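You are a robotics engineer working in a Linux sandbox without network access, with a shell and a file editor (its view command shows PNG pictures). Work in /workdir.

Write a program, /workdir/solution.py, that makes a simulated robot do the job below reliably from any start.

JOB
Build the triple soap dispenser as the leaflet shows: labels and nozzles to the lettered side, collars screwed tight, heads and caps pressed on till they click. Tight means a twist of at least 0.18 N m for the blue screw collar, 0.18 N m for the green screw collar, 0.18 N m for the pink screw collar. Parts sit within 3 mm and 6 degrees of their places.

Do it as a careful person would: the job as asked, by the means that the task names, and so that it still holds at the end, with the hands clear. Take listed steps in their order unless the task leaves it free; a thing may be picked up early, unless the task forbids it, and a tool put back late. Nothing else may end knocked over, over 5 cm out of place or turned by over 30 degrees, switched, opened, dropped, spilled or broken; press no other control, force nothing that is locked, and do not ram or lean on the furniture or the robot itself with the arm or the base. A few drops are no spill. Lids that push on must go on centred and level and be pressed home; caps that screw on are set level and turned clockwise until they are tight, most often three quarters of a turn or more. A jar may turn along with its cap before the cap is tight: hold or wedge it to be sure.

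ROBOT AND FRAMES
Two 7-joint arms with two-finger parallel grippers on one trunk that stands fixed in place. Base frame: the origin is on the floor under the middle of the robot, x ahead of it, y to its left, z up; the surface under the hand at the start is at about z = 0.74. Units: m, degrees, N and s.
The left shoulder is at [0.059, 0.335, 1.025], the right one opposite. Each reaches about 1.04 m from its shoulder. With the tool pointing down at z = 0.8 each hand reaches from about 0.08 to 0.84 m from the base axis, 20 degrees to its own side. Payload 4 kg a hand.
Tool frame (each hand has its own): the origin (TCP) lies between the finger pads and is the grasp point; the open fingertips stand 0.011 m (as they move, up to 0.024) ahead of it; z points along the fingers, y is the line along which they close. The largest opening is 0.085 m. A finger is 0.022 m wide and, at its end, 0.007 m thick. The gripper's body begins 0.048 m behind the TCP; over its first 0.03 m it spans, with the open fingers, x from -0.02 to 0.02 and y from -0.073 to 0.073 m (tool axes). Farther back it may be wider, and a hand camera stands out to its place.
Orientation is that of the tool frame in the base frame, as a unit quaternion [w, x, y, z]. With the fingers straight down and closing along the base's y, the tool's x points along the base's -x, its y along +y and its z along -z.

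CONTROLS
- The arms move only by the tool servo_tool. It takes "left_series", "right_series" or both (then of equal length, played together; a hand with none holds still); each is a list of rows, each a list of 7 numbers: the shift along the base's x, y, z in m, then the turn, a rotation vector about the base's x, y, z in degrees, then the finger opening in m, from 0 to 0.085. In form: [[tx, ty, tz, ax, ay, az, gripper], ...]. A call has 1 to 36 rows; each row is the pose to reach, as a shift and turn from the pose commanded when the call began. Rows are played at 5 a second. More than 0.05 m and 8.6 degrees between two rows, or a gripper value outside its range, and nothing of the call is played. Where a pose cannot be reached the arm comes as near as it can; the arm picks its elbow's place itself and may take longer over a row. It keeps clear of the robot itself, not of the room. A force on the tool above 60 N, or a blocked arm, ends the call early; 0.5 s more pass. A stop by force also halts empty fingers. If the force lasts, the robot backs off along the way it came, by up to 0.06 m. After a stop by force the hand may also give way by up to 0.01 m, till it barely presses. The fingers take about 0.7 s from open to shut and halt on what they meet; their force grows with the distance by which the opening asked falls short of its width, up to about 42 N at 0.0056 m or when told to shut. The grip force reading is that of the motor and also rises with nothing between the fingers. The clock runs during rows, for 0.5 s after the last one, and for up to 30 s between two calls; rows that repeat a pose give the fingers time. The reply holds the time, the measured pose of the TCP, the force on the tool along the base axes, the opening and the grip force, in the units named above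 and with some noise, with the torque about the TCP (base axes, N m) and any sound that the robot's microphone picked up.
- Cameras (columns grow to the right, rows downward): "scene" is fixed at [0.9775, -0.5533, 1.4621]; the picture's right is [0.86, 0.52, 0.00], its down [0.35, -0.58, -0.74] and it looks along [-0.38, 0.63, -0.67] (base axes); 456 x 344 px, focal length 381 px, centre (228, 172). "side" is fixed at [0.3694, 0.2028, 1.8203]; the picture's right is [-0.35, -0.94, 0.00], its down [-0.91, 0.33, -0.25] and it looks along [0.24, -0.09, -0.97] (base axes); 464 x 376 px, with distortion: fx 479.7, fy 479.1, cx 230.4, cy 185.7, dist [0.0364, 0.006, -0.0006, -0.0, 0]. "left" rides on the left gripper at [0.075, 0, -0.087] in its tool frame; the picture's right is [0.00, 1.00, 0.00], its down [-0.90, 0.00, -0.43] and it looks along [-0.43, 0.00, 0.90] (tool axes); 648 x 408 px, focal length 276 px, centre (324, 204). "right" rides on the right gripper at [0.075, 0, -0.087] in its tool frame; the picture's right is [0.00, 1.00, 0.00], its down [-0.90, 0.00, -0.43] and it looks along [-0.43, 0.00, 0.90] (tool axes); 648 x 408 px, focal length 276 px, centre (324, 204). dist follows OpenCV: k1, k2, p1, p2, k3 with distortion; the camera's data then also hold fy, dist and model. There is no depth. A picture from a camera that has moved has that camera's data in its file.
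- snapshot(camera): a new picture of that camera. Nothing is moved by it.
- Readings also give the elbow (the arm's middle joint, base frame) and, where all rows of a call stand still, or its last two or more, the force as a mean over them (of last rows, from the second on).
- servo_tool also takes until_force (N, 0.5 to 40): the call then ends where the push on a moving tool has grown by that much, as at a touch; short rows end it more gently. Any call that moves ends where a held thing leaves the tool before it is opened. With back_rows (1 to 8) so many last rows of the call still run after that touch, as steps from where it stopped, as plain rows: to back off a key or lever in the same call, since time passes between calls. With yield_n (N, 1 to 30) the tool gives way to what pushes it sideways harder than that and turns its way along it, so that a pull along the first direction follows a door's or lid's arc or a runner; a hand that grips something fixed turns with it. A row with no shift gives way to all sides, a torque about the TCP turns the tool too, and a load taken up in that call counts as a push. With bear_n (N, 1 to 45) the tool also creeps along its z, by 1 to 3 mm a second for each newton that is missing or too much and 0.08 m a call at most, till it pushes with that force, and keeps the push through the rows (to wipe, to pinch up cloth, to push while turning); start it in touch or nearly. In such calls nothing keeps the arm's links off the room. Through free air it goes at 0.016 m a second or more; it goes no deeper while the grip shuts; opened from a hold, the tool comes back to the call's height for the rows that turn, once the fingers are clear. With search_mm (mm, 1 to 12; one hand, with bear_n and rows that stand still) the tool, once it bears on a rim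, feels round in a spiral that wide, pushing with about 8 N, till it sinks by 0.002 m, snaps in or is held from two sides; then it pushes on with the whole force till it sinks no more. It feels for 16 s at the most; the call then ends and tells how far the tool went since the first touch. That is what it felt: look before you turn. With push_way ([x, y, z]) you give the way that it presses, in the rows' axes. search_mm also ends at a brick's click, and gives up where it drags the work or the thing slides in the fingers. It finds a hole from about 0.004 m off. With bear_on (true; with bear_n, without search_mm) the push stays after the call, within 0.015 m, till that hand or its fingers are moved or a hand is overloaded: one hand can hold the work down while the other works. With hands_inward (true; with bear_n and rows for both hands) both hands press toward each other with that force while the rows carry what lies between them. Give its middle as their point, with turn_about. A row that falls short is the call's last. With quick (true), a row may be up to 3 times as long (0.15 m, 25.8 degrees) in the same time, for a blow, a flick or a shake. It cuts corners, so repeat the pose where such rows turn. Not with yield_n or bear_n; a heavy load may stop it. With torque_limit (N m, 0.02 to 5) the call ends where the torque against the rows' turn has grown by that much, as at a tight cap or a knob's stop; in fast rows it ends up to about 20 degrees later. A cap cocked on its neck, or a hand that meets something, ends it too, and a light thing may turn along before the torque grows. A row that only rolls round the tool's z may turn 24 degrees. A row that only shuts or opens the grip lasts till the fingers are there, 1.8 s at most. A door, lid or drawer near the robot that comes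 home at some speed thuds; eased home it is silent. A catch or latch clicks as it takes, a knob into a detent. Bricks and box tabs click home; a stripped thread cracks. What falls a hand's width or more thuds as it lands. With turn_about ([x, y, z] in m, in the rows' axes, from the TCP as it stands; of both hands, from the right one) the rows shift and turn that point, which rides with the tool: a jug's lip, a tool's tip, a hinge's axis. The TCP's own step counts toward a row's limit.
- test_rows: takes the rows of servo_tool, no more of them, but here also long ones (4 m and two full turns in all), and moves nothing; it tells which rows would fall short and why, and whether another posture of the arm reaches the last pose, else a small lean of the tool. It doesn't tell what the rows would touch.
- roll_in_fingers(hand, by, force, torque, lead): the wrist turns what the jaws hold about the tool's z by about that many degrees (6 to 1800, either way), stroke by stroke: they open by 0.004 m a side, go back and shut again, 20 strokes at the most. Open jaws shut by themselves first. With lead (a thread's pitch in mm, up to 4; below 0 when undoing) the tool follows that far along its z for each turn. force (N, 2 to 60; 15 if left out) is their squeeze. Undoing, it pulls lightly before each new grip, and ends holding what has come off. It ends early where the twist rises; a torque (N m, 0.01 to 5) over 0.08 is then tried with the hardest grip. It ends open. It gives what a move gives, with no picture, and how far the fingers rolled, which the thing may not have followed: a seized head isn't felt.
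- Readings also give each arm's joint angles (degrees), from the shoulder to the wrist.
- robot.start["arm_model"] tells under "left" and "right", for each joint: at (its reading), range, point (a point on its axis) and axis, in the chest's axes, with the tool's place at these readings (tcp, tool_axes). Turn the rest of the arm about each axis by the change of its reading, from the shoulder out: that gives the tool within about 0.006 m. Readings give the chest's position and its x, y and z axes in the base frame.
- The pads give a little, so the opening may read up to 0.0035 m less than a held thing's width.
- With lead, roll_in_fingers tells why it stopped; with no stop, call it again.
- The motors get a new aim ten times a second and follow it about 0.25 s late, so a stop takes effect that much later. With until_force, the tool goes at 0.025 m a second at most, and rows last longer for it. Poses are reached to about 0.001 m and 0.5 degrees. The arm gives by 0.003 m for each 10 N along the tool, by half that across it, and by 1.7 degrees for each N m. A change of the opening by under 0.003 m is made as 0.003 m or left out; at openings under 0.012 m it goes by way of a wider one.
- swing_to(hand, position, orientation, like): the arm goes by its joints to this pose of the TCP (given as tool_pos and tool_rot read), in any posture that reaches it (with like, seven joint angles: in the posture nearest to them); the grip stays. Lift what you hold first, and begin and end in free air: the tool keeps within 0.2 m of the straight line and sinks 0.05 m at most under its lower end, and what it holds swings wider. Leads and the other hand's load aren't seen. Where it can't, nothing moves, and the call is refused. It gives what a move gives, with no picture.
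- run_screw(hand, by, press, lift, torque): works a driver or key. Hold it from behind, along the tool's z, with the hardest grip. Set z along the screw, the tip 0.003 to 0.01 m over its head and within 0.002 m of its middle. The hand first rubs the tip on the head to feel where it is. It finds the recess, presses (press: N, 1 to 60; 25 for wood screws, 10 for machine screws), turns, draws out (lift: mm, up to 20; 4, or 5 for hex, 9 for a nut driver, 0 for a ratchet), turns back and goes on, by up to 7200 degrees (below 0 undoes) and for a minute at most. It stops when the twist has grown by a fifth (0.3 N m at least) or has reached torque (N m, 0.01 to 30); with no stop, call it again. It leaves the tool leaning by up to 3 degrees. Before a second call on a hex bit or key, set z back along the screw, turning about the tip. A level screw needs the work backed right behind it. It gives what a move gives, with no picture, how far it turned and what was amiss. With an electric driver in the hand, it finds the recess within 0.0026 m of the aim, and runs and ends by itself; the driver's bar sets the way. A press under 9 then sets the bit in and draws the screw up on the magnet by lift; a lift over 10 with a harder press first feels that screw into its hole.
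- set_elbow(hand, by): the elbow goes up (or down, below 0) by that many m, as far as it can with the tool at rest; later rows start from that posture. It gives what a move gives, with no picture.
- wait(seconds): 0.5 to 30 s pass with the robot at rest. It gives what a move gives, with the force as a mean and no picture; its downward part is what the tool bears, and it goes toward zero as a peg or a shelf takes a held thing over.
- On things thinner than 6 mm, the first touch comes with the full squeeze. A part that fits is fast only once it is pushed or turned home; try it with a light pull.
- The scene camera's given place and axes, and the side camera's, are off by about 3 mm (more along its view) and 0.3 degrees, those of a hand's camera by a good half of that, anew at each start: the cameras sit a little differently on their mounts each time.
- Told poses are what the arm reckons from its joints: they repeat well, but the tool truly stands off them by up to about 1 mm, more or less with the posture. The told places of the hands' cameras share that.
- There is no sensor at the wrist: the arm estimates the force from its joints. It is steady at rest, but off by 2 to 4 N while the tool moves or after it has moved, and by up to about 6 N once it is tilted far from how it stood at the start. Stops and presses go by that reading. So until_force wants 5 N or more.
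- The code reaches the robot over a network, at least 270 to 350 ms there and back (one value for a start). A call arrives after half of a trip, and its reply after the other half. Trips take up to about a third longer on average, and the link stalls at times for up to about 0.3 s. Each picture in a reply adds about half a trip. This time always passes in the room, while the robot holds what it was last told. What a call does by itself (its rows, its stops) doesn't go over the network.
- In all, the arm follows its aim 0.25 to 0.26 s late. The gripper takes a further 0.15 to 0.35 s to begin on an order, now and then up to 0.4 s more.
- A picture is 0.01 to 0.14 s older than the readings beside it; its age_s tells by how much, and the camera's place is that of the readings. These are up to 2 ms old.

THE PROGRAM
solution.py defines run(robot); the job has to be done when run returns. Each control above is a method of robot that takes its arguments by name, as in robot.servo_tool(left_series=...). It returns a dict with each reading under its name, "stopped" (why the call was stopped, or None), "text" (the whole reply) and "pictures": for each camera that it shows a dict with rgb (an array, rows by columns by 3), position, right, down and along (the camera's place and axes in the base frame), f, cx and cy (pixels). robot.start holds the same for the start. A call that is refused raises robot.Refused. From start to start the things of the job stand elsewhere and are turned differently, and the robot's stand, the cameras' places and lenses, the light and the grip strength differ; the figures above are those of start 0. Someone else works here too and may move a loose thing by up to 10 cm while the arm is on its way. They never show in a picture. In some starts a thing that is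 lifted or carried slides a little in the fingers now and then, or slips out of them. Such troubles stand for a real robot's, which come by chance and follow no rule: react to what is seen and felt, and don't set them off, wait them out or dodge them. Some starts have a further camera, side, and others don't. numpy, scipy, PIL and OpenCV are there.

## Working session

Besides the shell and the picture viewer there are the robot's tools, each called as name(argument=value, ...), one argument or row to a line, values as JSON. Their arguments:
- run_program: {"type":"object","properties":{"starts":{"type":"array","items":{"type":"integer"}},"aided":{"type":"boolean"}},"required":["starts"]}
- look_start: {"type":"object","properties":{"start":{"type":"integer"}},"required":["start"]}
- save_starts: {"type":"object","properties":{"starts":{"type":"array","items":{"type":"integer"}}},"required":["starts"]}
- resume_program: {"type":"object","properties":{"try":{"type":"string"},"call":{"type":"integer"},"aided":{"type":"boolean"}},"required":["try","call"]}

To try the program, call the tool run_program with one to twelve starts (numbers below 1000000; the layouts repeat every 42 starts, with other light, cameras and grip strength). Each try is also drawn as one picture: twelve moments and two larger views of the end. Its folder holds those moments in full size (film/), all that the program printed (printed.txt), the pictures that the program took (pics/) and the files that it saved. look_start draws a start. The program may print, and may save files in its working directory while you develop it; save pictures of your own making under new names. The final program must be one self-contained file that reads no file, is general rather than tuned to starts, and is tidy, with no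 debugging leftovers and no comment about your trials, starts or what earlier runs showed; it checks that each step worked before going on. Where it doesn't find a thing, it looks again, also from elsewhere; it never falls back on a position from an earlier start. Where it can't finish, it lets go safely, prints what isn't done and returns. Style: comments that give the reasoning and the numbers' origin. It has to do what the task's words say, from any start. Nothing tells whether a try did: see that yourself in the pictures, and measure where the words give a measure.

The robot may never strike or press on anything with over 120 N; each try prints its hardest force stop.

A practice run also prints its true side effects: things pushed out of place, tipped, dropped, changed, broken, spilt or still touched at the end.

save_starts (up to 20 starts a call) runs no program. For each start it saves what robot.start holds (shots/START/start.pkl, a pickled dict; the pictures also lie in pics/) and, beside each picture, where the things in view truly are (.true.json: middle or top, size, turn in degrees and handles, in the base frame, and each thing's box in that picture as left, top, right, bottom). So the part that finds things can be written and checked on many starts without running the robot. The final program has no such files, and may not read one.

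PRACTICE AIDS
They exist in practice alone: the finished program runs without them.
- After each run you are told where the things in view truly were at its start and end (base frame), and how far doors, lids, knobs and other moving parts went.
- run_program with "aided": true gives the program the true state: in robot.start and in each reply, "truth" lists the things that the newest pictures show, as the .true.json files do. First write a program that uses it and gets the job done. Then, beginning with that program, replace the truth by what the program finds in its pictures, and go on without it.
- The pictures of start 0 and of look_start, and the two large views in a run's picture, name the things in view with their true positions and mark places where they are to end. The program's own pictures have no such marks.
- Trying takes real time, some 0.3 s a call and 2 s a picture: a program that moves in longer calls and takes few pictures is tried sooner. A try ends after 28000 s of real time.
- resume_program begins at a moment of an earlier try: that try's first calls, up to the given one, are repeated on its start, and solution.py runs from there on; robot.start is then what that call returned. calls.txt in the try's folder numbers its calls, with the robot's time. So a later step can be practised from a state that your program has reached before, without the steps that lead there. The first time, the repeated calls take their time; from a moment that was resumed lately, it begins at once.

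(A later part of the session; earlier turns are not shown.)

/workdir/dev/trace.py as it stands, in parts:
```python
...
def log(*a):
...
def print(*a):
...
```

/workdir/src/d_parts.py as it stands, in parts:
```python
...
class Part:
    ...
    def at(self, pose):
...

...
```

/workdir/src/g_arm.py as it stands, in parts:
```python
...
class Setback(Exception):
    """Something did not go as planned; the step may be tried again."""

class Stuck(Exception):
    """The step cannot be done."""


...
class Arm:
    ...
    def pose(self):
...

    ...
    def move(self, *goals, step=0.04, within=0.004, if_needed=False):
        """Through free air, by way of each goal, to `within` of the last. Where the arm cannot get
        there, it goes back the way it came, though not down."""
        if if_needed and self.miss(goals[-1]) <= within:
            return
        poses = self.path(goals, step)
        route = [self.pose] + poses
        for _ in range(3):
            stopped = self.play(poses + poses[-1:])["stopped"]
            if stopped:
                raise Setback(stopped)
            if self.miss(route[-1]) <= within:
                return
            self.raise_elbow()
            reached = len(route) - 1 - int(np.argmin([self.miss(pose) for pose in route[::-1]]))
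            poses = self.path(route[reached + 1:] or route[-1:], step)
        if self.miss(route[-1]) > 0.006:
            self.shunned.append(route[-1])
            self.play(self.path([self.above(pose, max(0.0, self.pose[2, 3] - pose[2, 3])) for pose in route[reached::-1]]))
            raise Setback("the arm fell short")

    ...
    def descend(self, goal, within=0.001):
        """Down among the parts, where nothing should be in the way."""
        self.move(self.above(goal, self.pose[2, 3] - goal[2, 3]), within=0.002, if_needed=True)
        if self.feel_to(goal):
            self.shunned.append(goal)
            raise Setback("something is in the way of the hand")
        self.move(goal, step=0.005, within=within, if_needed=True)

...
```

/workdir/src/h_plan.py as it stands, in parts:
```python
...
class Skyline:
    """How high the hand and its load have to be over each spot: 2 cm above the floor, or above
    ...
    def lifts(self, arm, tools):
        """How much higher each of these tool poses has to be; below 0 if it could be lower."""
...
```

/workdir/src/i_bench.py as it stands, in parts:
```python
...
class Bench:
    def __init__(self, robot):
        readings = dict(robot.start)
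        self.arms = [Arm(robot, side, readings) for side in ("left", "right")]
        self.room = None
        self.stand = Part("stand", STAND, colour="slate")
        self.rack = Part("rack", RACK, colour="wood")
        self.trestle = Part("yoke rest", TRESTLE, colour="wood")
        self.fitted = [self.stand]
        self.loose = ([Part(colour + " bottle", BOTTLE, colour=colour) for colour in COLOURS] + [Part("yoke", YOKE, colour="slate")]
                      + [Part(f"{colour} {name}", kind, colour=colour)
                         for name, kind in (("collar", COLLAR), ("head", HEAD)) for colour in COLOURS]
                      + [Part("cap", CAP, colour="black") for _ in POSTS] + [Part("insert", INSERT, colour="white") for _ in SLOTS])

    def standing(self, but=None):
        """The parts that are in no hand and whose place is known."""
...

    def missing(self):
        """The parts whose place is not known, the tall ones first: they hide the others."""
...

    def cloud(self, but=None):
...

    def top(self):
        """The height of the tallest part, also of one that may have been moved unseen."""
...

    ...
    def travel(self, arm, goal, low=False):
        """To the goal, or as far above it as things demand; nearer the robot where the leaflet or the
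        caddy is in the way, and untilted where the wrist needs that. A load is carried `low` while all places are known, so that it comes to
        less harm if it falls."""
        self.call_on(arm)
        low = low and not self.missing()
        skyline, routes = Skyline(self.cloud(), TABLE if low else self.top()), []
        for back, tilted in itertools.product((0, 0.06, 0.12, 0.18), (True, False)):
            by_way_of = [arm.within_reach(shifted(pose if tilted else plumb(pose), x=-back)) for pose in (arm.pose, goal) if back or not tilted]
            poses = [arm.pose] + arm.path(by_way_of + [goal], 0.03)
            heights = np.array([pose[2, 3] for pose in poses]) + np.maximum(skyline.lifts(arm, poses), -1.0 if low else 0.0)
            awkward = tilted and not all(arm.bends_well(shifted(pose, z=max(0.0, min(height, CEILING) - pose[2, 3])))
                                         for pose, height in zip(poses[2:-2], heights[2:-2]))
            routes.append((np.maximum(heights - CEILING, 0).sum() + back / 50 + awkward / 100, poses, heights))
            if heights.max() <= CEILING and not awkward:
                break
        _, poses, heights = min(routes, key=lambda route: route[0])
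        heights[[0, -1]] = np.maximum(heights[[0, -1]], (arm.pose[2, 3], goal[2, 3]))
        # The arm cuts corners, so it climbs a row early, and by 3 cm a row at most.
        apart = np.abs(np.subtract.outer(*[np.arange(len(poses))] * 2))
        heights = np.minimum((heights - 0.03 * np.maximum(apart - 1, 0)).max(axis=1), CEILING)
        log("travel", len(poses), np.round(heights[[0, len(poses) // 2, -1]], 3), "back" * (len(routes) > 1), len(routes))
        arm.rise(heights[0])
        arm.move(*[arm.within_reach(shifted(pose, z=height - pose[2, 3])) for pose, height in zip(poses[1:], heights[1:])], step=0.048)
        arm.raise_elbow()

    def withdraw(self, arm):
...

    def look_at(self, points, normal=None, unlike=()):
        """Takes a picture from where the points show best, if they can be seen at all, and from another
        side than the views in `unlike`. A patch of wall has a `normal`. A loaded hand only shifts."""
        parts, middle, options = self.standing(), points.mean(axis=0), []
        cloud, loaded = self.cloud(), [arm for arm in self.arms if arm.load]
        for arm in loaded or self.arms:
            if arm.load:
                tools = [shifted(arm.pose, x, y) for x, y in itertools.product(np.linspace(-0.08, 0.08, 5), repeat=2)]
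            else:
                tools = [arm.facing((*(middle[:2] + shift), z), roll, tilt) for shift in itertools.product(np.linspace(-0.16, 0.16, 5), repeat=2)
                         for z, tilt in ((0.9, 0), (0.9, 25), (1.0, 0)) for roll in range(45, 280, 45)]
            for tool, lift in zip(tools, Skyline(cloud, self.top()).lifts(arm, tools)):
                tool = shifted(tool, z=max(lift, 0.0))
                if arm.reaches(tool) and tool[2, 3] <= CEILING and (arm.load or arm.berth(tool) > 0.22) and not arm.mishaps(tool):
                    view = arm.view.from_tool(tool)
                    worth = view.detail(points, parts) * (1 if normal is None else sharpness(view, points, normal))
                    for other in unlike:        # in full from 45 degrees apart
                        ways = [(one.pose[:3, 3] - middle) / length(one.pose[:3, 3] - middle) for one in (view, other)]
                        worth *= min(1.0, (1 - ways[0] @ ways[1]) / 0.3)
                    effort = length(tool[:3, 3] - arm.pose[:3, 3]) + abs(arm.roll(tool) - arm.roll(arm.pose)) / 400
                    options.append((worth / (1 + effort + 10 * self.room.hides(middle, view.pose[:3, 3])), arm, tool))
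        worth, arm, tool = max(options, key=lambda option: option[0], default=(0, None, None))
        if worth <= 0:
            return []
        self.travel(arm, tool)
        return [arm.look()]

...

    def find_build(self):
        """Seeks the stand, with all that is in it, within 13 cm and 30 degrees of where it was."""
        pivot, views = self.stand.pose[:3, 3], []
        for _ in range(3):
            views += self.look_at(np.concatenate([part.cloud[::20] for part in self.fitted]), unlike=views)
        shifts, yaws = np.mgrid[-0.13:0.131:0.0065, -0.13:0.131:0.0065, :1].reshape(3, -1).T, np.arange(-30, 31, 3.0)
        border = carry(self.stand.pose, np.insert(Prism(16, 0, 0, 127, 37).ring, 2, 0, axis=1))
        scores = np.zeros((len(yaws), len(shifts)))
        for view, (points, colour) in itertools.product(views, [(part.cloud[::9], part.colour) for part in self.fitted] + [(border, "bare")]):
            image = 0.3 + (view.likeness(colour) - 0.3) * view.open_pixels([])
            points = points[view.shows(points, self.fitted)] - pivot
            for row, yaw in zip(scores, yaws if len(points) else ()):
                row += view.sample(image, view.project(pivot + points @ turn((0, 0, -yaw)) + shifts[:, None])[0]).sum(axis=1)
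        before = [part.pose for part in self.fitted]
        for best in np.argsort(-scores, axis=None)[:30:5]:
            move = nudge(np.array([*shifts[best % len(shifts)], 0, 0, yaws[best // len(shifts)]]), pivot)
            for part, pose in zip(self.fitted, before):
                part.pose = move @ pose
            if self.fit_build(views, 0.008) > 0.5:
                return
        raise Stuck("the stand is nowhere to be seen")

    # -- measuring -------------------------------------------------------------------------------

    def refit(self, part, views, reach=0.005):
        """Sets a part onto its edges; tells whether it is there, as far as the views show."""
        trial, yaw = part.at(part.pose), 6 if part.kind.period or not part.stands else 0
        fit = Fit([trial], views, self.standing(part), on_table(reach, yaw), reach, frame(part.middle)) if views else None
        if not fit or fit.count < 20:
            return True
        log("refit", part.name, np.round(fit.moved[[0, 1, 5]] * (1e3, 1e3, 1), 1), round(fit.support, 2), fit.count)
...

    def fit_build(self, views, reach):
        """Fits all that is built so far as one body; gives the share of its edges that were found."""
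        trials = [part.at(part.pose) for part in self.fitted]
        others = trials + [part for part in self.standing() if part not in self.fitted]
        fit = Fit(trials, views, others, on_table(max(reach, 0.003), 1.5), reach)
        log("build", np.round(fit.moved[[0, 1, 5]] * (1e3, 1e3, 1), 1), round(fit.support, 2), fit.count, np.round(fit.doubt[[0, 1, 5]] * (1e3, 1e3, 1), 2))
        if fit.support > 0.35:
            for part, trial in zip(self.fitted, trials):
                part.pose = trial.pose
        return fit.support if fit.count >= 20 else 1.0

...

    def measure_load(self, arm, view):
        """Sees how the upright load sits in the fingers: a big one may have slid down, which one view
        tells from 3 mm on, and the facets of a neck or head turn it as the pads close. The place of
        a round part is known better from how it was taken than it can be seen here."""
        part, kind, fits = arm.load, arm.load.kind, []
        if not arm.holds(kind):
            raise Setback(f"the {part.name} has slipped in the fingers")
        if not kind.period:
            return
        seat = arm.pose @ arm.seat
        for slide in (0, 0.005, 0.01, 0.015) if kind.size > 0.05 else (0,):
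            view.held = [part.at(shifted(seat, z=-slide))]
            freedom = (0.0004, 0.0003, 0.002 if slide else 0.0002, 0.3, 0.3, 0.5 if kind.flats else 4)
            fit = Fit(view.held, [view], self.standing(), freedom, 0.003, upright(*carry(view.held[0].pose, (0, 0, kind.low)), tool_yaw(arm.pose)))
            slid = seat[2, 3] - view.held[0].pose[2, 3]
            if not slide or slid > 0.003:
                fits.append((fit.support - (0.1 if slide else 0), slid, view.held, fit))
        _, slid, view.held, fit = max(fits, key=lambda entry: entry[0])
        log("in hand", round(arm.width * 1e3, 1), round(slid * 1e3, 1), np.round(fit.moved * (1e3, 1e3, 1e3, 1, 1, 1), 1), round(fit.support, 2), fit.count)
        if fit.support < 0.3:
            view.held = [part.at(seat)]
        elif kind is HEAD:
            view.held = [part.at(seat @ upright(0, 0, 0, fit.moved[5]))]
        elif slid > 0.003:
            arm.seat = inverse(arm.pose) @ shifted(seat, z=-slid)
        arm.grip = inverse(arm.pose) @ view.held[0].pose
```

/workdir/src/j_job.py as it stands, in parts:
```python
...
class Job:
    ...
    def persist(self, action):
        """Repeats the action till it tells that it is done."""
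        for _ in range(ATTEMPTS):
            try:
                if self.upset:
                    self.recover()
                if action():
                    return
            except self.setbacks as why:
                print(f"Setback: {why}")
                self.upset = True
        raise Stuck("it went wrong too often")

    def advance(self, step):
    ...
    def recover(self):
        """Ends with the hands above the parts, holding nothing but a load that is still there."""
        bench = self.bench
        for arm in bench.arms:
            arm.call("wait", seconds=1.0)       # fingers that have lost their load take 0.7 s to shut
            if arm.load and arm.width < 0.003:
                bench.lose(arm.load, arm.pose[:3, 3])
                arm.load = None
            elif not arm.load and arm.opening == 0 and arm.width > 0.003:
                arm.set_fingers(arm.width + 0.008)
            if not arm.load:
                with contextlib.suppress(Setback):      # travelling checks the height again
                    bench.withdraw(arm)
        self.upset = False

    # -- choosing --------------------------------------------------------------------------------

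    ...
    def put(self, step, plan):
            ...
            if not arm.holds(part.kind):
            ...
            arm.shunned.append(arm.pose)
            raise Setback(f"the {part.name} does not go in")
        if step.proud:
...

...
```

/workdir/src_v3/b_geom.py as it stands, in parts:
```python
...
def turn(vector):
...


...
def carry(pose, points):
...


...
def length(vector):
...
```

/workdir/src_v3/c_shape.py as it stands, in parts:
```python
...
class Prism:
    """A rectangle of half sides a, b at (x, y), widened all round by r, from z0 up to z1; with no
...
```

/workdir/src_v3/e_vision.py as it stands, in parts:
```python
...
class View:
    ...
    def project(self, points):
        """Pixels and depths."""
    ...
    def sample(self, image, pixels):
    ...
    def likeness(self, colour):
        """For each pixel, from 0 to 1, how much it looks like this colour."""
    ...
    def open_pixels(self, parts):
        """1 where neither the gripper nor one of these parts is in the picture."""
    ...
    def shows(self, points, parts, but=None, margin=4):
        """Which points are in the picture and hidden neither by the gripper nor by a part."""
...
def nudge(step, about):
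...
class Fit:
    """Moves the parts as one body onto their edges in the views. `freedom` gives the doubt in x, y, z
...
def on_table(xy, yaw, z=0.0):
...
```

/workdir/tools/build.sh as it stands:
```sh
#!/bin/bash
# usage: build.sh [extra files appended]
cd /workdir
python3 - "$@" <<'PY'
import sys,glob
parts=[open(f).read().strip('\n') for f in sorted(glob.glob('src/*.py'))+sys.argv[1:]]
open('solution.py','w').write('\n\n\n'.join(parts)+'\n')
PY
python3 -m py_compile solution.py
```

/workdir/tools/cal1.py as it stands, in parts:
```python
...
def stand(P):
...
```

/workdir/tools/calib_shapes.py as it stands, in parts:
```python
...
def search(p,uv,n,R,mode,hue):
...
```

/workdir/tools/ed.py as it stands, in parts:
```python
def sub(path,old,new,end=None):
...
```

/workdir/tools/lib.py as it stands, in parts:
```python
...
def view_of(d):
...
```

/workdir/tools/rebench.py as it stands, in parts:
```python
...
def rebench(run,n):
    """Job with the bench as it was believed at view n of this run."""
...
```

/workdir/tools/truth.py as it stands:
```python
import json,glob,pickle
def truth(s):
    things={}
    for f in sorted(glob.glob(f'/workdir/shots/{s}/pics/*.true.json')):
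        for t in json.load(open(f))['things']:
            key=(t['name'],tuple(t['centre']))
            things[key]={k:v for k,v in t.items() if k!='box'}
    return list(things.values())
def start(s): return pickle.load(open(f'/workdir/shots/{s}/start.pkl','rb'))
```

```bash
cd /workdir && for r in 124 125 126 127; do echo == $r; grep -A1 "FAKE\|REFOUND" runs/033_start$r/log.txt | grep -v "^--" | cut -c1-120 | head -12; grep -A7 "FAKE" runs/033_start$r/log.txt | grep build | cut -c1-90 | head -12; done; cat tools/rebench.py
```

```text
== 124
   116 FAKE blue bottle [-51. -69.   0.] -3
   116 travel 5 [1.003 1.003 1.003]  1
   135 REFOUND [ 0.5 -1.2] -0.2
   135 PRINT Setback: the stand was not where it had been
   260 FAKE pink bottle [  1. -30.   0.] -11
   260 travel 3 [1.006 1.006 1.006]  1
   278 REFOUND [-0.1 -0.4] -0.0
   278 PRINT Setback: the stand was not where it had been
   342 FAKE yoke [-8. 87.  0.] 3
   342 travel 4 [0.932 0.932 0.932]  1
   358 REFOUND [-0.5  0.4] 0.1
   358 PRINT Setback: the stand was not where it had been
   122 build [-1.6  0.   0. ] 0.03 135 [0.58 0.85 0.85]
   266 build [ 1.   0.6 -0.5] 0.08 100 [0.4  0.31 0.83]
   347 build [-0.3  0.3  0.1] 0.0 64 [4.29 4.22 1.35]
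   588 build [ 0.2 -3.   0.3] 0.04 356 [1.21 1.16 1.38]
== 125
   180 FAKE green bottle [-16.  17.   0.] 7
   180 travel 3 [1.006 1.006 1.006]  1
   200 REFOUND [-0.1 -0.3] 0.1
   200 PRINT Setback: the stand was not where it had been
   261 FAKE pink bottle [-65. -27.   0.] 15
   261 travel 5 [1.004 1.004 1.004]  1
   280 REFOUND [-0.2 -1.2] 0.1
   280 PRINT Setback: the stand was not where it had been
   390 FAKE left cap [ 11. -19.   0.] 4
   390 travel 2 [0.932 0.932 0.932]  1
   405 REFOUND [0.1 0.3] 0.1
   405 PRINT Setback: the stand was not where it had been
   186 build [-0.5  3.   0.2] 0.11 125 [0.33 0.48 0.32]
   267 build [ 0.5 -1.3 -0.9] 0.05 119 [0.39 0.57 0.59]
   393 build [ 1.  -1.2  1.2] 0.13 72 [0.34 0.65 0.43]
   470 build [-0.3  2.6 -2. ] 0.05 83 [1.57 0.61 0.78]
   542 build [2.7 1.9 1.1] 0.14 301 [0.22 0.18 0.12]
   612 build [ 1.6 -0.8  1.4] 0.05 367 [0.51 0.28 0.16]
== 126
   343 FAKE left cap [-18. -33.   0.] 13
   343 travel 3 [0.933 0.933 0.933]  1
   359 REFOUND [0.8 0.3] -0.0
   359 PRINT Setback: the stand was not where it had been
   477 FAKE blue bottle's insert [-63. -30.   0.] -2
   477 travel 4 [1.02 1.02 1.02]  1
   489 REFOUND [-1.1 -0.2] 0.2
   489 PRINT Setback: the stand was not where it had been
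   544 FAKE green bottle's insert [  3. -48.   0.] 7
   544 travel 3 [1.02 1.02 1.02] back 8
   347 build [ 0.5 -3.5 -0. ] 0.06 141 [0.54 0.22 0.6 ]
   481 build [0.6 0.4 0.7] 0.07 197 [0.36 1.9  0.28]
   548 build [-1.1  3.2 -0. ] 0.1 256 [0.27 0.3  0.23]
== 127
   138 FAKE blue bottle [-14.  31.   0.] 11
   138 travel 3 [1.005 1.005 1.005]  1
   156 REFOUND [-2.   8.3] -0.2
   156 PRINT Setback: the stand was not where it had been
   235 REFOUND [-0.4 -0. ] -0.1
   235 PRINT Setback: the stand was not where it had been
   299 FAKE green bottle [27.  4.  0.] -12
   299 travel 3 [1.003 1.003 1.003]  1
   319 REFOUND [0.1 0.1] -0.1
   319 PRINT Setback: the stand was not where it had been
   383 FAKE pink bottle [-32. -82.   0.] -4
   383 travel 5 [1.003 1.003 1.003]  1
   144 build [ 2.1 -3.6 -0.9] 0.13 78 [0.41 0.45 0.22]
   305 build [-1.4 -1.8 -1.3] 0.25 164 [0.45 0.14 0.27]
   389 build [0.1 3.3 3.1] 0.1 118 [0.24 0.31 0.19]
   626 build [-2.2 -1.5  0.3] 0.1 83 [1.29 0.45 1.14]
   758 build [ 1.   0.1 -0.8] 0.23 300 [0.2  0.18 0.13]
exec(open('/workdir/tools/lib.py').read())
class Rob:
    Refused=KeyError
    def __init__(s,st): s.start=st
def rebench(run,n):
    """Job with the bench as it was believed at view n of this run."""
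    D=load_run(run); job=Job(Rob(start(int(run.split('start')[-1])%42))); b=job.bench
    b.room=Room([view_of(d) for d in D if d['tag']=='survey'])
    pool=b.loose+[b.stand,b.rack,b.trestle]
    for name,colour,pose,fitted in D[n]['parts']:
        p=next(p for p in pool if p.name==name and p.pose is None); p.pose=pose; p.front_known=True
        if fitted and p is not b.stand: b.loose.remove(p); b.fitted.append(p); p.racked=False
    for a in b.arms:
        a.view=view_of([d for d in D[:n+1] if d['side']==a.side][-1]); a.mount=a.view.arm.mount; a.view.arm=a
        t=a.view.tool if a.side==D[n]['side'] else a.facing(PARK[a.side],160); x,y,z,w=Rotation.from_matrix(t[:3,:3]).as_quat()
        a.readings[a.side+'_tool_pos']=t[:3,3]; a.readings[a.side+'_tool_rot']=[w,x,y,z]
    return job,b,D
def desc(plan):
    if not plan: return None
    p=plan.part; return f"{p.name} {plan.arm.side[0]} c{plan.cost:.0f} t{tool_tilt(p.pose@plan.hold):.0f}>{tool_tilt(plan.end@plan.hold):.0f} l{lean_of(p.pose):.0f}>{lean_of(plan.end):.0f}"
```

```bash
cd /workdir && rm -rf src_v4 && cp -r src src_v4 && python3 - <<'E'
exec(open('/workdir/tools/ed.py').read())
sub('g_arm.py','''class Stuck(Exception):''','''class Surprise(Setback):
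    """What was met or seen suggests that the stand may have been moved."""


class Stuck(Exception):''')
sub('g_arm.py','''                raise Setback(stopped)''','''                raise Surprise(stopped)''')
sub('g_arm.py','''            raise Setback("something is in the way of the hand")''','''            raise Surprise("something is in the way of the hand")''')
sub('i_bench.py','''        self.fitted = [self.stand]
''','''        self.fitted = [self.stand]
        self.in_doubt = False       # whether the place of these has to be found again
''')
sub('i_bench.py','''        low = low and not self.missing()
''','''        low = low and not self.missing() and not self.in_doubt
''')
sub('i_bench.py','''        cloud, loaded = self.cloud(), [arm for arm in self.arms if arm.load]
''','''        loaded = [arm for arm in self.arms if arm.load]
        # Under the ceiling, a held insert clears a fitted one by only a centimetre.
        skyline = Skyline(self.cloud(), self.top() - (0.015 if loaded else 0))
''')
sub('i_bench.py','''zip(tools, Skyline(cloud, self.top()).lifts(arm, tools))''','''zip(tools, skyline.lifts(arm, tools))''')
sub('i_bench.py','''    def find_build(self):''','''    def likely_moves(self, views):
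        """The moves of the build, by up to 13 cm and 30 degrees, after which its colours and the bare
        table round it agree best with the views."""
        pivot, yaws = self.stand.pose[:3, 3], np.arange(-30, 31, 3.0)
        shifts = np.mgrid[-0.13:0.131:0.0065, -0.13:0.131:0.0065, :1].reshape(3, -1).T
        border = carry(self.stand.pose, np.insert(Prism(16, 0, 0, 127, 37).ring, 2, 0, axis=1))
        patches = [(part.cloud[::9], part.colour) for part in self.fitted] + [(border, "bare")]
        scores = np.zeros((len(yaws), len(shifts)))
        for view, (points, colour) in itertools.product(views, patches):
            image = 0.3 + (view.likeness(colour) - 0.3) * view.open_pixels([])
            points = points[view.shows(points, self.fitted)] - pivot
            for row, yaw in zip(scores, yaws if len(points) else ()):
                moved = pivot + points @ turn((0, 0, -yaw)) + shifts[:, None]
                row += view.sample(image, view.project(moved)[0]).sum(axis=1)
        return [nudge(np.array([*shifts[best % len(shifts)], 0, 0, yaws[best // len(shifts)]]), pivot)
                for best in np.argsort(-scores, axis=None)[:40:5]]

    def find_build(self):
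        """Finds the stand again, with all that is in it. Shifted along its length it still matches
        many edges, so the best of several fits is taken."""
        points, views = np.concatenate([part.cloud[::20] for part in self.fitted]), []
        for _ in range(6):
            views += self.look_at(points, unlike=views)
            fits = [self.fit_build(views, 0.008, move) for move in [np.eye(4)] + self.likely_moves(views)] if views[2:] else []
            for fit, trials in sorted(fits, key=lambda entry: -entry[0].support):
                if fit.support > 0.5 and fit.count > 100:
                    self.adopt(trials)
                    return
        raise Stuck("the stand is nowhere to be seen")

''',end='''    # -- measuring''')
sub('i_bench.py','''    def fit_build(self, views, reach):''','''    def fit_build(self, views, reach, move=np.eye(4)):
        """Fits copies of all that is built so far as one body, starting after this move."""
        trials = [part.at(move @ part.pose) for part in self.fitted]
        others = trials + [part for part in self.standing() if part not in self.fitted]
        fit = Fit(trials, views, others, on_table(max(reach, 0.003), 1.5), reach)
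        log("build", np.round(fit.moved[[0, 1, 5]] * (1e3, 1e3, 1), 1), round(fit.support, 2), fit.count, np.round(fit.doubt[[0, 1, 5]] * (1e3, 1e3, 1), 2))
        return fit, trials

    def adopt(self, trials):
        for part, trial in zip(self.fitted, trials):
            part.pose = trial.pose
        self.in_doubt = False

    def measure_build(self, views, reach):
        """In its place the build has 0.45 to 0.85 of its edges found, and out of it 0.25 at most."""
        fit, trials = self.fit_build(views, reach)
        if fit.support > 0.35:
            self.adopt(trials)
        elif fit.count >= 20:
            raise Surprise("the stand is not where it was")

''',end='''    def measure_load''')
sub('j_job.py','''                self.upset = True
        raise''','''                self.upset = True
                self.bench.in_doubt |= isinstance(why, Surprise)
        raise''')
sub('j_job.py','''                    bench.withdraw(arm)
        self.upset = False''','''                    bench.withdraw(arm)
        if bench.in_doubt and bench.stand.pose is not None:
            bench.find_build()
        self.upset = False''')
sub('j_job.py','''        """Ends with the hands above the parts, holding nothing but a load that is still there."""''','''        """Ends with the hands above the parts, holding nothing but a load that is still there, and with
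        the place of the build known."""''')
sub('j_job.py','''            raise Setback(f"the {part.name} does not go in")''','''            raise Surprise(f"the {part.name} does not go in")''')
E
cat tools/ed.py; sed -n '/def likely_moves/,/def refit/p' src/i_bench.py | tail -22;  sed -n '/def fit_build/,/def measure_load/p' src/i_bench.py
```

```text
def sub(path,old,new,end=None):
    p='/workdir/src/'+path; s=open(p).read()
    if end is None:
        assert s.count(old)==1,(path,old,s.count(old)); s=s.replace(old,new)
    else:
        a=s.index(old); b=s.index(end,a) if end else len(s); s=s[:a]+new+s[b:]
    open(p,'w').write(s)
            for row, yaw in zip(scores, yaws if len(points) else ()):
                moved = pivot + points @ turn((0, 0, -yaw)) + shifts[:, None]
                row += view.sample(image, view.project(moved)[0]).sum(axis=1)
        return [nudge(np.array([*shifts[best % len(shifts)], 0, 0, yaws[best // len(shifts)]]), pivot)
                for best in np.argsort(-scores, axis=None)[:40:5]]

    def find_build(self):
        """Finds the stand again, with all that is in it. Shifted along its length it still matches
        many edges, so the best of several fits is taken."""
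        points, views = np.concatenate([part.cloud[::20] for part in self.fitted]), []
        for _ in range(6):
            views += self.look_at(points, unlike=views)
            fits = [self.fit_build(views, 0.008, move) for move in [np.eye(4)] + self.likely_moves(views)] if views[2:] else []
            for fit, trials in sorted(fits, key=lambda entry: -entry[0].support):
                if fit.support > 0.5 and fit.count > 100:
                    self.adopt(trials)
                    return
        raise Stuck("the stand is nowhere to be seen")

    # -- measuring -------------------------------------------------------------------------------

    def refit(self, part, views, reach=0.005):
    def fit_build(self, views, reach, move=np.eye(4)):
        """Fits copies of all that is built so far as one body, starting after this move."""
        trials = [part.at(move @ part.pose) for part in self.fitted]
        others = trials + [part for part in self.standing() if part not in self.fitted]
        fit = Fit(trials, views, others, on_table(max(reach, 0.003), 1.5), reach)
        log("build", np.round(fit.moved[[0, 1, 5]] * (1e3, 1e3, 1), 1), round(fit.support, 2), fit.count, np.round(fit.doubt[[0, 1, 5]] * (1e3, 1e3, 1), 2))
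        return fit, trials

    def adopt(self, trials):
        for part, trial in zip(self.fitted, trials):
            part.pose = trial.pose
        self.in_doubt = False

    def measure_build(self, views, reach):
        """In its place the build has 0.45 to 0.85 of its edges found, and out of it 0.25 at most."""
        fit, trials = self.fit_build(views, reach)
        if fit.support > 0.35:
            self.adopt(trials)
        elif fit.count >= 20:
            raise Surprise("the stand is not where it was")

    def measure_load(self, arm, view):
```

```bash
cd /workdir && export OMP_NUM_THREADS=1 OPENBLAS_NUM_THREADS=1 && tools/build.sh dev/trace.py && cat tools/lib.py | head -50 && cat > tools/refound.py <<'E'
exec(open('/workdir/tools/rebench.py').read())
import re,time
for run in sys.argv[1:]:
    L=open(f'/workdir/runs/{run}/log.txt').read().split('\n')
    for k,l in enumerate(L):
        if 'REFOUND' in l:
            ns=[int(m[1]) for m in (re.search(r'# (\d+) \w+ look_at',x) for x in L[:k]) if m][-3:]
            job,b,D=rebench(run,ns[-1]); views=[view_of(D[n]) for n in ns]
            for v in views:
                for h in v.held: b.loose=[p for p in b.loose if p.name!=h.name or p.pose is not None]
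            t0=time.time(); fits=[b.fit_build(views,0.008,m) for m in [np.eye(4)]+b.likely_moves(views)]
            t=[t for n in ns for t in D[n]['truth'] if 'stand' in t['name'] or 'base' in t['name']][0]
            print(run[-3:],ns[0],round(time.time()-t0),[(round(f.support,2),f.count,round(length(tr[0].pose[:2,3]-t['centre'][:2])*1e3)) for f,tr in fits])
E
python3 tools/refound.py 033_start124 033_start125 033_start126 033_start127 2>&1 | tail -22
```

```text
import sys,time,glob,pickle,os; sys.path.insert(0,'/workdir/tools')
from truth import *
from mont import *
VERB=[0]
def log(*a):
    if VERB[0]: print('    ',*a)
for f in sorted(glob.glob('/workdir/src/*.py'))+['/workdir/dev/truthworld.py']: exec(compile(open(f).read(),f,'exec'))
NOMINAL=frame((0.075,0,-0.087),turn((-20,-20,88.33)))
class FakeArm:
    def __init__(s): s.mount=NOMINAL.copy(); s.load=None
def mkview(p,arms):
    a=arms.setdefault(p['side'],FakeArm()); a.pose=p['tool']; a.width=p['width']; v=View(p,a); v.raw=p['rgb']; v.side=p['side']; v.tag=p.get('tag'); return v
def survey(s):
    d=pickle.load(open(glob.glob(f'/workdir/runs/018_start{s}/survey.pkl')[0],'rb')); arms={}
    V=[mkview(p,arms) for p in d['pics'] if p['side']!='scene']
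    return V,arms,parts_from_truth(truth(s))
SS=[0,5,7,10,14,19,23,24,29,33,37,41]
def overlay(v,parts,focus=None,half=None,zoom=3,others=None,reach=0.002):
    im=np.uint8(np.clip(v.rgb*165,0,255))[...,::-1]
    if focus is None: x0=y0=0; x1,y1=v.size
    else:
        c=v.project(np.array([focus]))[0][0]; x0,y0=int(c[0]-half),int(c[1]-half); x1,y1=x0+2*half,y0+2*half
    M=np.array([[zoom,0,-x0*zoom+(zoom-1)/2],[0,zoom,-y0*zoom+(zoom-1)/2]],float)
    out=cv2.warpAffine(np.ascontiguousarray(im),M,(int((x1-x0)*zoom),int((y1-y0)*zoom)),flags=cv2.INTER_CUBIC)
    for p in parts:
        if p.kind is TRESTLE: continue
        e=Edges(p,v,reach,parts if others is None else others)
        if len(e.off)==0: continue
        px=v.project(e.points)[0]@M[:,:2].T+M[:,2]
        for q,o,w in zip(px,e.off,e.weight):
            cv2.circle(out,(int(q[0]*16),int(q[1]*16)),20,(0,255,0) if abs(o)<1 and w>.3 else (0,255,255) if w<=.3 else (0,0,255),-1,cv2.LINE_AA,4)
    return out
KINDS={'bottle':BOTTLE,'yoke':YOKE,'cap':CAP,'insert':INSERT,'collar':COLLAR,'head':HEAD,'stand':STAND,'rack':RACK,'rest':TRESTLE}
def kind_of(n): return KINDS[n.split()[-1]]
def load_run(path):
    out=[]; f=open(glob.glob('/workdir/runs/'+path+'/views.pkl')[0],'rb')
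    while True:
        try: out.append(pickle.load(f))
        except Exception: return out
def view_of(d):
    a=FakeArm(); a.mount=d['mount'] if d['mount'][0,3]>0.05 else NOMINAL@d['mount']; a.pose=d['tool']; a.width=d['width']
    if d['load']: a.load=Part(d['load'][0],kind_of(d['load'][0]),None,d['load'][1]); a.grip=d['load'][2]
    p=dict(d); p['rgb']=cv2.imdecode(np.frombuffer(d['png'],np.uint8),1); v=View(p,a); v.raw=p['rgb']; v.n=d['n']; v.tag=d['tag']; v.side=d['side']; v.truth=d['truth']
    v.parts=[Part(n,kind_of(n),pose,c) for n,c,pose,f in d['parts']]; v.fitted=[q for q,e in zip(v.parts,d['parts']) if e[3]]
    return v
124 17 2 [(0.12, 479, 91), (0.39, 477, 87), (0.4, 455, 68), (0.13, 477, 68), (0.39, 477, 87), (0.5, 456, 68), (0.87, 302, 0), (0.87, 302, 0), (0.54, 318, 7)]
124 35 3 [(0.1, 555, 32), (0.89, 619, 0), (0.89, 619, 0), (0.89, 619, 0), (0.44, 618, 2), (0.13, 640, 16), (0.89, 619, 0), (0.89, 619, 0), (0.32, 596, 7)]
124 45 4 [(0.05, 400, 81), (0.78, 449, 1), (0.78, 449, 1), (0.79, 449, 1), (0.78, 449, 1), (0.79, 449, 1), (0.79, 450, 1), (0.78, 449, 1), (0.22, 403, 14)]
125 24 3 [(0.15, 687, 20), (0.89, 710, 1), (0.32, 710, 15), (0.46, 700, 4), (0.89, 710, 1), (0.24, 722, 1), (0.16, 704, 20), (0.09, 693, 25), (0.19, 724, 3)]
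125 34 4 [(0.18, 688, 68), (0.9, 526, 0), (0.9, 526, 0), (0.31, 622, 19), (0.49, 512, 0), (0.31, 622, 18), (0.26, 476, 15), (0.12, 614, 24), (0.18, 538, 11)]
125 50 5 [(0.13, 490, 23), (0.77, 506, 1), (0.76, 507, 1), (0.75, 506, 1), (0.33, 487, 11), (0.33, 487, 11), (0.11, 544, 24), (0.76, 507, 1), (0.11, 550, 25)]
125 59 5 [(0.05, 659, 87), (0.74, 321, 1), (0.74, 321, 1), (0.74, 321, 1), (0.75, 321, 1), (0.75, 321, 1), (0.3, 278, 7), (0.11, 308, 25), (0.29, 290, 6)]
125 68 7 [(0.13, 852, 21), (0.78, 888, 0), (0.78, 888, 0), (0.78, 888, 0), (0.78, 888, 0), (0.16, 910, 11), (0.22, 915, 4), (0.14, 928, 11), (0.26, 845, 0)]
126 44 5 [(0.08, 533, 37), (0.68, 496, 0), (0.68, 496, 1), (0.68, 496, 0), (0.25, 517, 25), (0.27, 496, 9), (0.17, 519, 24), (0.28, 424, 24), (0.68, 496, 0)]
126 46 5 [(0.1, 743, 67), (0.82, 772, 1), (0.82, 772, 1), (0.82, 772, 1), (0.16, 778, 23), (0.1, 625, 22), (0.17, 735, 9), (0.27, 741, 3), (0.82, 772, 1)]
127 19 2 [(0.15, 574, 39), (0.57, 614, 10), (0.89, 620, 1), (0.55, 618, 6), (0.89, 620, 1), (0.4, 614, 7), (0.57, 614, 10), (0.37, 631, 15), (0.52, 620, 20)]
127 30 2 [(0.54, 547, 20), (0.87, 568, 1), (0.87, 568, 1), (0.87, 568, 1), (0.54, 547, 20), (0.39, 585, 15), (0.48, 528, 27), (0.59, 576, 1), (0.49, 528, 27)]
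127 41 2 [(0.22, 596, 22), (0.33, 582, 12), (0.91, 569, 1), (0.24, 624, 28), (0.23, 631, 34), (0.9, 571, 1), (0.18, 612, 4), (0.21, 663, 46), (0.22, 646, 38)]
127 52 4 [(0.09, 645, 87), (0.87, 711, 0), (0.87, 711, 0), (0.87, 711, 0), (0.87, 711, 0), (0.87, 711, 0), (0.87, 711, 0), (0.87, 711, 0), (0.87, 711, 0)]
127 79 5 [(0.1, 629, 25), (0.79, 581, 1), (0.79, 581, 1), (0.79, 581, 1), (0.79, 581, 1), (0.79, 581, 1), (0.31, 549, 0), (0.79, 581, 1), (0.31, 547, 0)]
```

```bash
cd /workdir && python3 - <<'E'
exec(open('/workdir/tools/ed.py').read())
sub('i_bench.py','axis=None)[:40:5]]','axis=None)[:60:5]]')
sub('i_bench.py','''        """Finds the stand again, with all that is in it. Shifted along its length it still matches
        many edges, so the best of several fits is taken."""''','''        """Finds the stand again, with all that is in it. Shifted along its length it still matches up to
        0.6 of its edges, so the best of several fits is taken, and a poor one only after more views."""''')
sub('i_bench.py','if fit.support > 0.5 and fit.count > 100:','if fit.support > 0.75 - 0.04 * len(views) and fit.count > 100:')
sub('i_bench.py','''        """In its place the build has 0.45 to 0.85 of its edges found, and out of it 0.25 at most."""''','''        """One view finds 0.45 to 0.9 of the build's edges where it is in its place."""''')
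E
tools/build.sh dev/trace.py dev/standtest.py
```

```text
(no output)
```

run_program(
  starts=[124,125,126,127],
  aided=true,
)

```text
start 124: the program ran to its end; ended at 634 s after 338 calls; force stops 0; side effects: none; picture: runs/034_start124/film.png
truly, at the start (base frame, m): dispenser stand middle [0.464, -0.02, 0.796], turned 33.0 degrees; blue dispenser bottle middle [0.652, 0.064, 0.796], turned -20.0 degrees; pump insert middle [0.441, -0.203, 0.812], turned -79.0 degrees; green dispenser bottle middle [0.565, 0.286, 0.796], turned -149.0 degrees; pump insert middle [0.451, -0.252, 0.812], turned -79.0 degrees; pink dispenser bottle middle [0.309, 0.259, 0.796], turned -114.0 degrees; pump insert middle [0.461, -0.301, 0.812], turned -79.0 degrees; yoke plate middle [0.399, 0.28, 0.758], turned -84.0 degrees; blue screw collar middle [0.645, -0.224, 0.749], turned -21.0 degrees; blue pump head middle [0.578, -0.453, 0.75], turned 169.0 degrees; green screw collar middle [0.696, -0.361, 0.749], turned 145.0 degrees; green pump head middle [0.372, -0.516, 0.75], turned -82.0 degrees; pink screw collar middle [0.651, -0.162, 0.749], turned -18.0 degrees; pink pump head middle [0.332, -0.176, 0.75], turned -150.0 degrees; lock cap middle [0.542, 0.213, 0.749], turned -36.0 degrees; lock cap middle [0.6, 0.157, 0.749], turned -21.0 degrees
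truly, at the end (base frame, m): dispenser stand middle [0.464, -0.02, 0.796], turned 33.0 degrees; blue dispenser bottle middle [0.407, -0.057, 0.804], turned 32.0 degrees; pump insert middle [0.408, -0.057, 0.843], turned -57.0 degrees; green dispenser bottle middle [0.464, -0.02, 0.804], turned 32.0 degrees; pump insert middle [0.321, -0.086, 0.8], turned -59.0 degrees; pink dispenser bottle middle [0.521, 0.016, 0.804], turned 33.0 degrees; pump insert middle [0.461, -0.301, 0.812], turned -79.0 degrees; yoke plate middle [0.464, -0.02, 0.838], turned -147.0 degrees; blue screw collar middle [0.645, -0.224, 0.749], turned -21.0 degrees; blue pump head middle [0.578, -0.453, 0.75], turned 169.0 degrees; green screw collar middle [0.696, -0.361, 0.749], turned 145.0 degrees; green pump head middle [0.372, -0.516, 0.75], turned -82.0 degrees; pink screw collar middle [0.651, -0.162, 0.749], turned -18.0 degrees; pink pump head middle [0.332, -0.176, 0.75], turned -150.0 degrees; lock cap middle [0.559, 0.042, 0.851], turned -48.0 degrees; lock cap middle [0.368, -0.082, 0.851], turned -61.0 degrees
Stopped, because the stand is nowhere to be seen. Not done: green bottle's insert, pink bottle's insert, blue collar, green collar, pink collar, blue head, green head, pink head.
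t 634.3 fitted 7

start 125: the program ran to its end; ended at 1525 s after 757 calls; force stops 0; side effects: none; picture: runs/034_start125/film.png
truly, at the start (base frame, m): dispenser stand middle [0.57, -0.177, 0.796], turned -175.0 degrees; blue dispenser bottle middle [0.381, 0.116, 0.796], turned -125.0 degrees; pump insert middle [0.685, -0.375, 0.812], turned -103.0 degrees; green dispenser bottle middle [0.625, 0.379, 0.796], turned 136.0 degrees; pump insert middle [0.674, -0.424, 0.812], turned -103.0 degrees; pink dispenser bottle middle [0.492, 0.007, 0.796], turned 167.0 degrees; pump insert middle [0.662, -0.473, 0.812], turned -103.0 degrees; yoke plate middle [0.487, 0.218, 0.758], turned -103.0 degrees; blue screw collar middle [0.558, -0.299, 0.749], turned 56.0 degrees; blue pump head middle [0.329, -0.394, 0.75], turned 122.0 degrees; green screw collar middle [0.398, -0.166, 0.749], turned -7.0 degrees; green pump head middle [0.411, -0.359, 0.75], turned -63.0 degrees; pink screw collar middle [0.564, -0.501, 0.749], turned 19.0 degrees; pink pump head middle [0.536, -0.385, 0.75], turned 19.0 degrees; lock cap middle [0.329, 0.215, 0.749], turned -116.0 degrees; lock cap middle [0.357, 0.013, 0.749], turned -116.0 degrees
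truly, at the end (base frame, m): dispenser stand middle [0.57, -0.177, 0.796], turned -175.0 degrees; blue dispenser bottle middle [0.638, -0.17, 0.804], turned -175.0 degrees; pump insert middle [0.638, -0.17, 0.843], turned -86.0 degrees; green dispenser bottle middle [0.57, -0.177, 0.804], turned -177.0 degrees; pump insert middle [0.571, -0.177, 0.843], turned -86.0 degrees; pink dispenser bottle middle [0.503, -0.182, 0.804], turned -177.0 degrees; pump insert middle [0.503, -0.182, 0.843], turned -73.0 degrees; yoke plate middle [0.571, -0.176, 0.838], turned -175.0 degrees; blue screw collar middle [0.638, -0.17, 0.857], turned 68.0 degrees; blue pump head middle [0.637, -0.158, 0.902], turned -175.0 degrees; green screw collar middle [0.57, -0.177, 0.857], turned 133.0 degrees; green pump head middle [0.57, -0.165, 0.902], turned -175.0 degrees; pink screw collar middle [0.503, -0.182, 0.857], turned 42.0 degrees; pink pump head middle [0.502, -0.17, 0.902], turned -175.0 degrees; lock cap middle [0.457, -0.186, 0.851], turned -156.0 degrees; lock cap middle [0.684, -0.167, 0.851], turned -156.0 degrees
t 1524.5 fitted 15

start 126: the program ran to its end; ended at 1671 s after 824 calls; force stops 0; side effects: none; picture: runs/034_start126/film.png
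truly, at the start (base frame, m): dispenser stand middle [0.639, 0.11, 0.796], turned -89.0 degrees; blue dispenser bottle middle [0.502, 0.462, 0.796], turned 18.0 degrees; pump insert middle [0.752, -0.226, 0.812], turned -125.0 degrees; green dispenser bottle middle [0.548, 0.288, 0.796], turned 78.0 degrees; pump insert middle [0.723, -0.267, 0.812], turned -125.0 degrees; pink dispenser bottle middle [0.544, 0.126, 0.796], turned 158.0 degrees; pump insert middle [0.695, -0.308, 0.812], turned -125.0 degrees; yoke plate middle [0.621, 0.394, 0.758], turned -92.0 degrees; blue screw collar middle [0.492, -0.102, 0.749], turned -97.0 degrees; blue pump head middle [0.535, 0.05, 0.75], turned 154.0 degrees; green screw collar middle [0.545, -0.338, 0.749], turned -135.0 degrees; green pump head middle [0.513, -0.196, 0.75], turned -102.0 degrees; pink screw collar middle [0.745, -0.067, 0.749], turned -17.0 degrees; pink pump head middle [0.616, -0.11, 0.75], turned -32.0 degrees; lock cap middle [0.799, 0.318, 0.749], turned 87.0 degrees; lock cap middle [0.778, 0.421, 0.749], turned 14.0 degrees
truly, at the end (base frame, m): dispenser stand middle [0.639, 0.11, 0.796], turned -89.0 degrees; blue dispenser bottle middle [0.639, 0.178, 0.804], turned -89.0 degrees; pump insert middle [0.639, 0.178, 0.843], turned -73.0 degrees; green dispenser bottle middle [0.64, 0.11, 0.804], turned -90.0 degrees; pump insert middle [0.639, 0.11, 0.843], turned -92.0 degrees; pink dispenser bottle middle [0.64, 0.042, 0.804], turned -89.0 degrees; pump insert middle [0.64, 0.042, 0.843], turned -89.0 degrees; yoke plate middle [0.639, 0.11, 0.838], turned -89.0 degrees; blue screw collar middle [0.639, 0.178, 0.857], turned -77.0 degrees; blue pump head middle [0.627, 0.177,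 0.902], turned -87.0 degrees; green screw collar middle [0.64, 0.11, 0.857], turned 117.0 degrees; green pump head middle [0.628, 0.11, 0.902], turned -89.0 degrees; pink screw collar middle [0.64, 0.042, 0.857], turned -9.0 degrees; pink pump head middle [0.628, 0.042, 0.902], turned -89.0 degrees; lock cap middle [0.641, -0.004, 0.851], turned 57.0 degrees; lock cap middle [0.638, 0.224, 0.851], turned 31.0 degrees
t 1670.6 fitted 15

start 127: the program ran to its end; ended at 471 s after 219 calls; force stops 0; side effects: ds blue on the floor; picture: runs/034_start127/film.png
truly, at the start (base frame, m): dispenser stand middle [0.516, 0.01, 0.796], turned 103.0 degrees; blue dispenser bottle middle [0.339, 0.266, 0.796], turned -65.0 degrees; pump insert middle [0.545, -0.306, 0.812], turned -101.0 degrees; green dispenser bottle middle [0.62, 0.341, 0.796], turned 77.0 degrees; pump insert middle [0.536, -0.355, 0.812], turned -101.0 degrees; pink dispenser bottle middle [0.376, 0.145, 0.796], turned 87.0 degrees; pump insert middle [0.527, -0.404, 0.812], turned -101.0 degrees; yoke plate middle [0.475, 0.313, 0.758], turned -87.0 degrees; blue screw collar middle [0.42, -0.332, 0.749], turned -1.0 degrees; blue pump head middle [0.379, -0.109, 0.75], turned 65.0 degrees; green screw collar middle [0.398, -0.441, 0.749], turned -131.0 degrees; green pump head middle [0.381, -0.22, 0.75], turned -158.0 degrees; pink screw collar middle [0.468, -0.181, 0.749], turned 74.0 degrees; pink pump head middle [0.744, -0.217, 0.75], turned 67.0 degrees; lock cap middle [0.381, -0.05, 0.749], turned -108.0 degrees; lock cap middle [0.398, 0.438, 0.749], turned 123.0 degrees
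truly, at the end (base frame, m): dispenser stand middle [0.516, 0.01, 0.796], turned 103.0 degrees; blue dispenser bottle middle [0.08, 0.621, 0.024], turned -42.0 degrees; pump insert middle [0.545, -0.306, 0.812], turned -101.0 degrees; green dispenser bottle middle [0.62, 0.341, 0.796], turned 77.0 degrees; pump insert middle [0.536, -0.355, 0.812], turned -101.0 degrees; pink dispenser bottle middle [0.376, 0.145, 0.796], turned 87.0 degrees; pump insert middle [0.527, -0.404, 0.812], turned -101.0 degrees; yoke plate middle [0.475, 0.313, 0.758], turned -87.0 degrees; blue screw collar middle [0.42, -0.332, 0.749], turned -1.0 degrees; blue pump head middle [0.379, -0.109, 0.75], turned 65.0 degrees; green screw collar middle [0.398, -0.441, 0.749], turned -131.0 degrees; green pump head middle [0.381, -0.22, 0.75], turned -158.0 degrees; pink screw collar middle [0.468, -0.181, 0.749], turned 74.0 degrees; pink pump head middle [0.744, -0.217, 0.75], turned 67.0 degrees; lock cap middle [0.381, -0.05, 0.749], turned -108.0 degrees; lock cap middle [0.398, 0.438, 0.749], turned 123.0 degrees
Stopped, because the blue bottle is nowhere to be seen. Not done: blue bottle, green bottle, pink bottle, yoke, left cap, right cap, blue bottle's insert, green bottle's insert, pink bottle's insert, blue collar, green collar, pink collar, blue head, green head, pink head.
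t 470.9 fitted 0
```

```bash
cd /workdir && echo ==127; grep -v "^ *[0-9]* \(blue\|green\|pink\|cap\|yoke\|stand\|rack\|refit\)" runs/034_start127/log.txt | sed -n '15,50p' | cut -c1-200; echo ==124; grep -n "FAKE green bottle's" runs/034_start124/log.txt; tail -100 runs/034_start124/log.txt | grep -v build | cut -c1-150 | tail -24;  tail -40 runs/034_start124/log.txt | grep build | cut -c1-70 | tail -13
```

```text
==127
    93 travel 10 [1.02  0.97  0.919] back 8
    97 # 14 left look_at 
    97 travel 17 [0.919 0.914 0.907]  1
   104 # 15 left look_at 
   104 TAKE blue bottle right cost 1.6 tilt -10 -10 lean 0 0 roll 125 293
   108 travel 30 [1.02  0.988 0.955]  1
   118   reply set_elbow ['hand', 'by'] ['right hand out of reach, approached as far as the arm can: row 1']
   118   posture right [55.3, 49.1, -14.3, 49.8, 3.0, 75.5, 51.4] [0.245, -0.073, 1.3021]
   120 # 16 right take 
   127 # 17 right take 
   131 travel 25 [0.873 0.957 0.967]  1
   134   reply servo_tool [] ['heard: thud', 'stopped in row 5 (right hand): the held thing left the tool; the commanded pose is now the measured one']
   134 PRINT Setback: stopped in row 5 (right hand): the held thing left the tool; the commanded pose is now the measured one
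   136   reply wait ['seconds'] ['heard: thud, thud, thud']
   138 travel 8 [0.986 0.956 0.926]  1
   143 # 18 right look_at 
   143 travel 9 [0.925 0.922 0.917]  1
   149 # 19 right look_at 
   149 travel 16 [0.917 0.918 0.918]  1
   156 # 20 right look_at 
   156 build [ 0.4 -0.2 -0.1] 0.86 523 [0.04 0.06 0.03]
   156 build [ 0.4  6.3 -0.1] 0.86 523 [0.04 0.06 0.03]
   156 build [ 2.7 -1.6 -0.1] 0.5 533 [0.05 0.1  0.04]
   156 build [ 2.7  4.9 -3. ] 0.5 533 [0.05 0.1  0.04]
   156 build [ 6.9 -6.7  2.9] 0.86 523 [0.04 0.06 0.03]
   156 build [ 0.  -2.1 -2.6] 0.33 551 [0.1  0.09 0.06]
   156 build [ 4.7  1.1 -3.1] 0.47 514 [0.06 0.11 0.05]
   156 build [3.4 0.1 2.9] 0.46 524 [0.05 0.14 0.04]
   156 build [ 3.9 -2.1  0.8] 0.19 550 [0.12 0.15 0.08]
   156 build [4.  5.7 3.8] 0.48 520 [0.1  0.08 0.07]
   156 build [ 0.2  4.1 -2.3] 0.27 553 [0.12 0.12 0.09]
   156 build [ 2.3 -4.2 -0.1] 0.45 518 [0.06 0.1  0.06]
   156 build [ 0.4 -6.7 -6.1] 0.86 523 [0.04 0.06 0.03]
   156 REFOUND [0. 0.] 0.0
   163 travel 10 [1.02  0.968 0.916] back 8
   167 # 21 left look_at 
==124
314:   588 FAKE green bottle's insert [-63.  16.   0.] -1
   572 # 67 right take 
   572 refit insert [ 0.2  0.6 -0. ] 0.7 64
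   572 refit insert [0.1 0.5 0. ] 0.77 62
   578 # 68 right take 
   578 refit insert [ 0.2 -0.3 -0. ] 0.76 62
   582 travel 11 [0.957 0.957 1.018]  1
   588 FAKE green bottle's insert [-63.  16.   0.] -1
   588 travel 4 [1.02 1.02 1.02] back 8
   590 travel 2 [1.02 1.02 1.02]  1
   593 # 69 right put true-held [-1.5 -0.6 -0.3] tilt 0 yaw 0
   593 PRINT Setback: the stand is not where it was
   597 travel 2 [1.02 1.02 1.02] back 8
   600 # 70 right look_at true-held [-1.5 -0.6 -0.4] tilt 0 yaw 0
   600 travel 5 [1.02 1.02 1.02] back 8
   604 # 71 right look_at true-held [-0.4 -0.  -0.6] tilt 1 yaw 0
   604 PRINT Stopped, because the stand is nowhere to be seen. Not done: green bottle's insert, pink bottle's insert, blue collar, green collar, pink 
   604 travel 35 [1.02  1.02  0.989] back 8
   610   reply servo_tool [] ['right hand out of reach, approached as far as the arm can: row 1 (row 1: joint 6 at its end (1 is at the shoulder); sho
   610   posture right [25.3, 48.7, -6.8, 46.5, 1.3, 117.4, -6.8] [0.348, -0.2001, 1.3031]
   611   reply servo_tool [] ['right hand out of reach, approached as far as the arm can: row 1 (row 1: joint 6 at its end (1 is at the shoulder); sho
   611   posture right [25.1, 48.8, -6.6, 46.3, 0.9, 117.5, -7.3] [0.349, -0.2011, 1.302]
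   612   reply servo_tool [] ['right hand out of reach, approached as far as the arm can: row 1 (row 1: joint 6 at its end (1 is at the shoulder); sho
   612   posture right [23.2, 49.3, -11.3, 45.8, 3.0, 117.7, -10.0] [0.354, -0.2097, 1.3001]
   634 END cpu 58
   541 build [-0.1  0.3  0.1] 0.9 322 [0.06 0.06 0.04]
   545 build [-0.1  0.1 -0.1] 0.89 658 [0.04 0.04 0.03]
   560 build [ 0.  -0.1  0. ] 0.81 373 [0.06 0.06 0.04]
   593 build [-1.2 -0.6  0.3] 0.15 371 [0.23 0.17 0.11]
```

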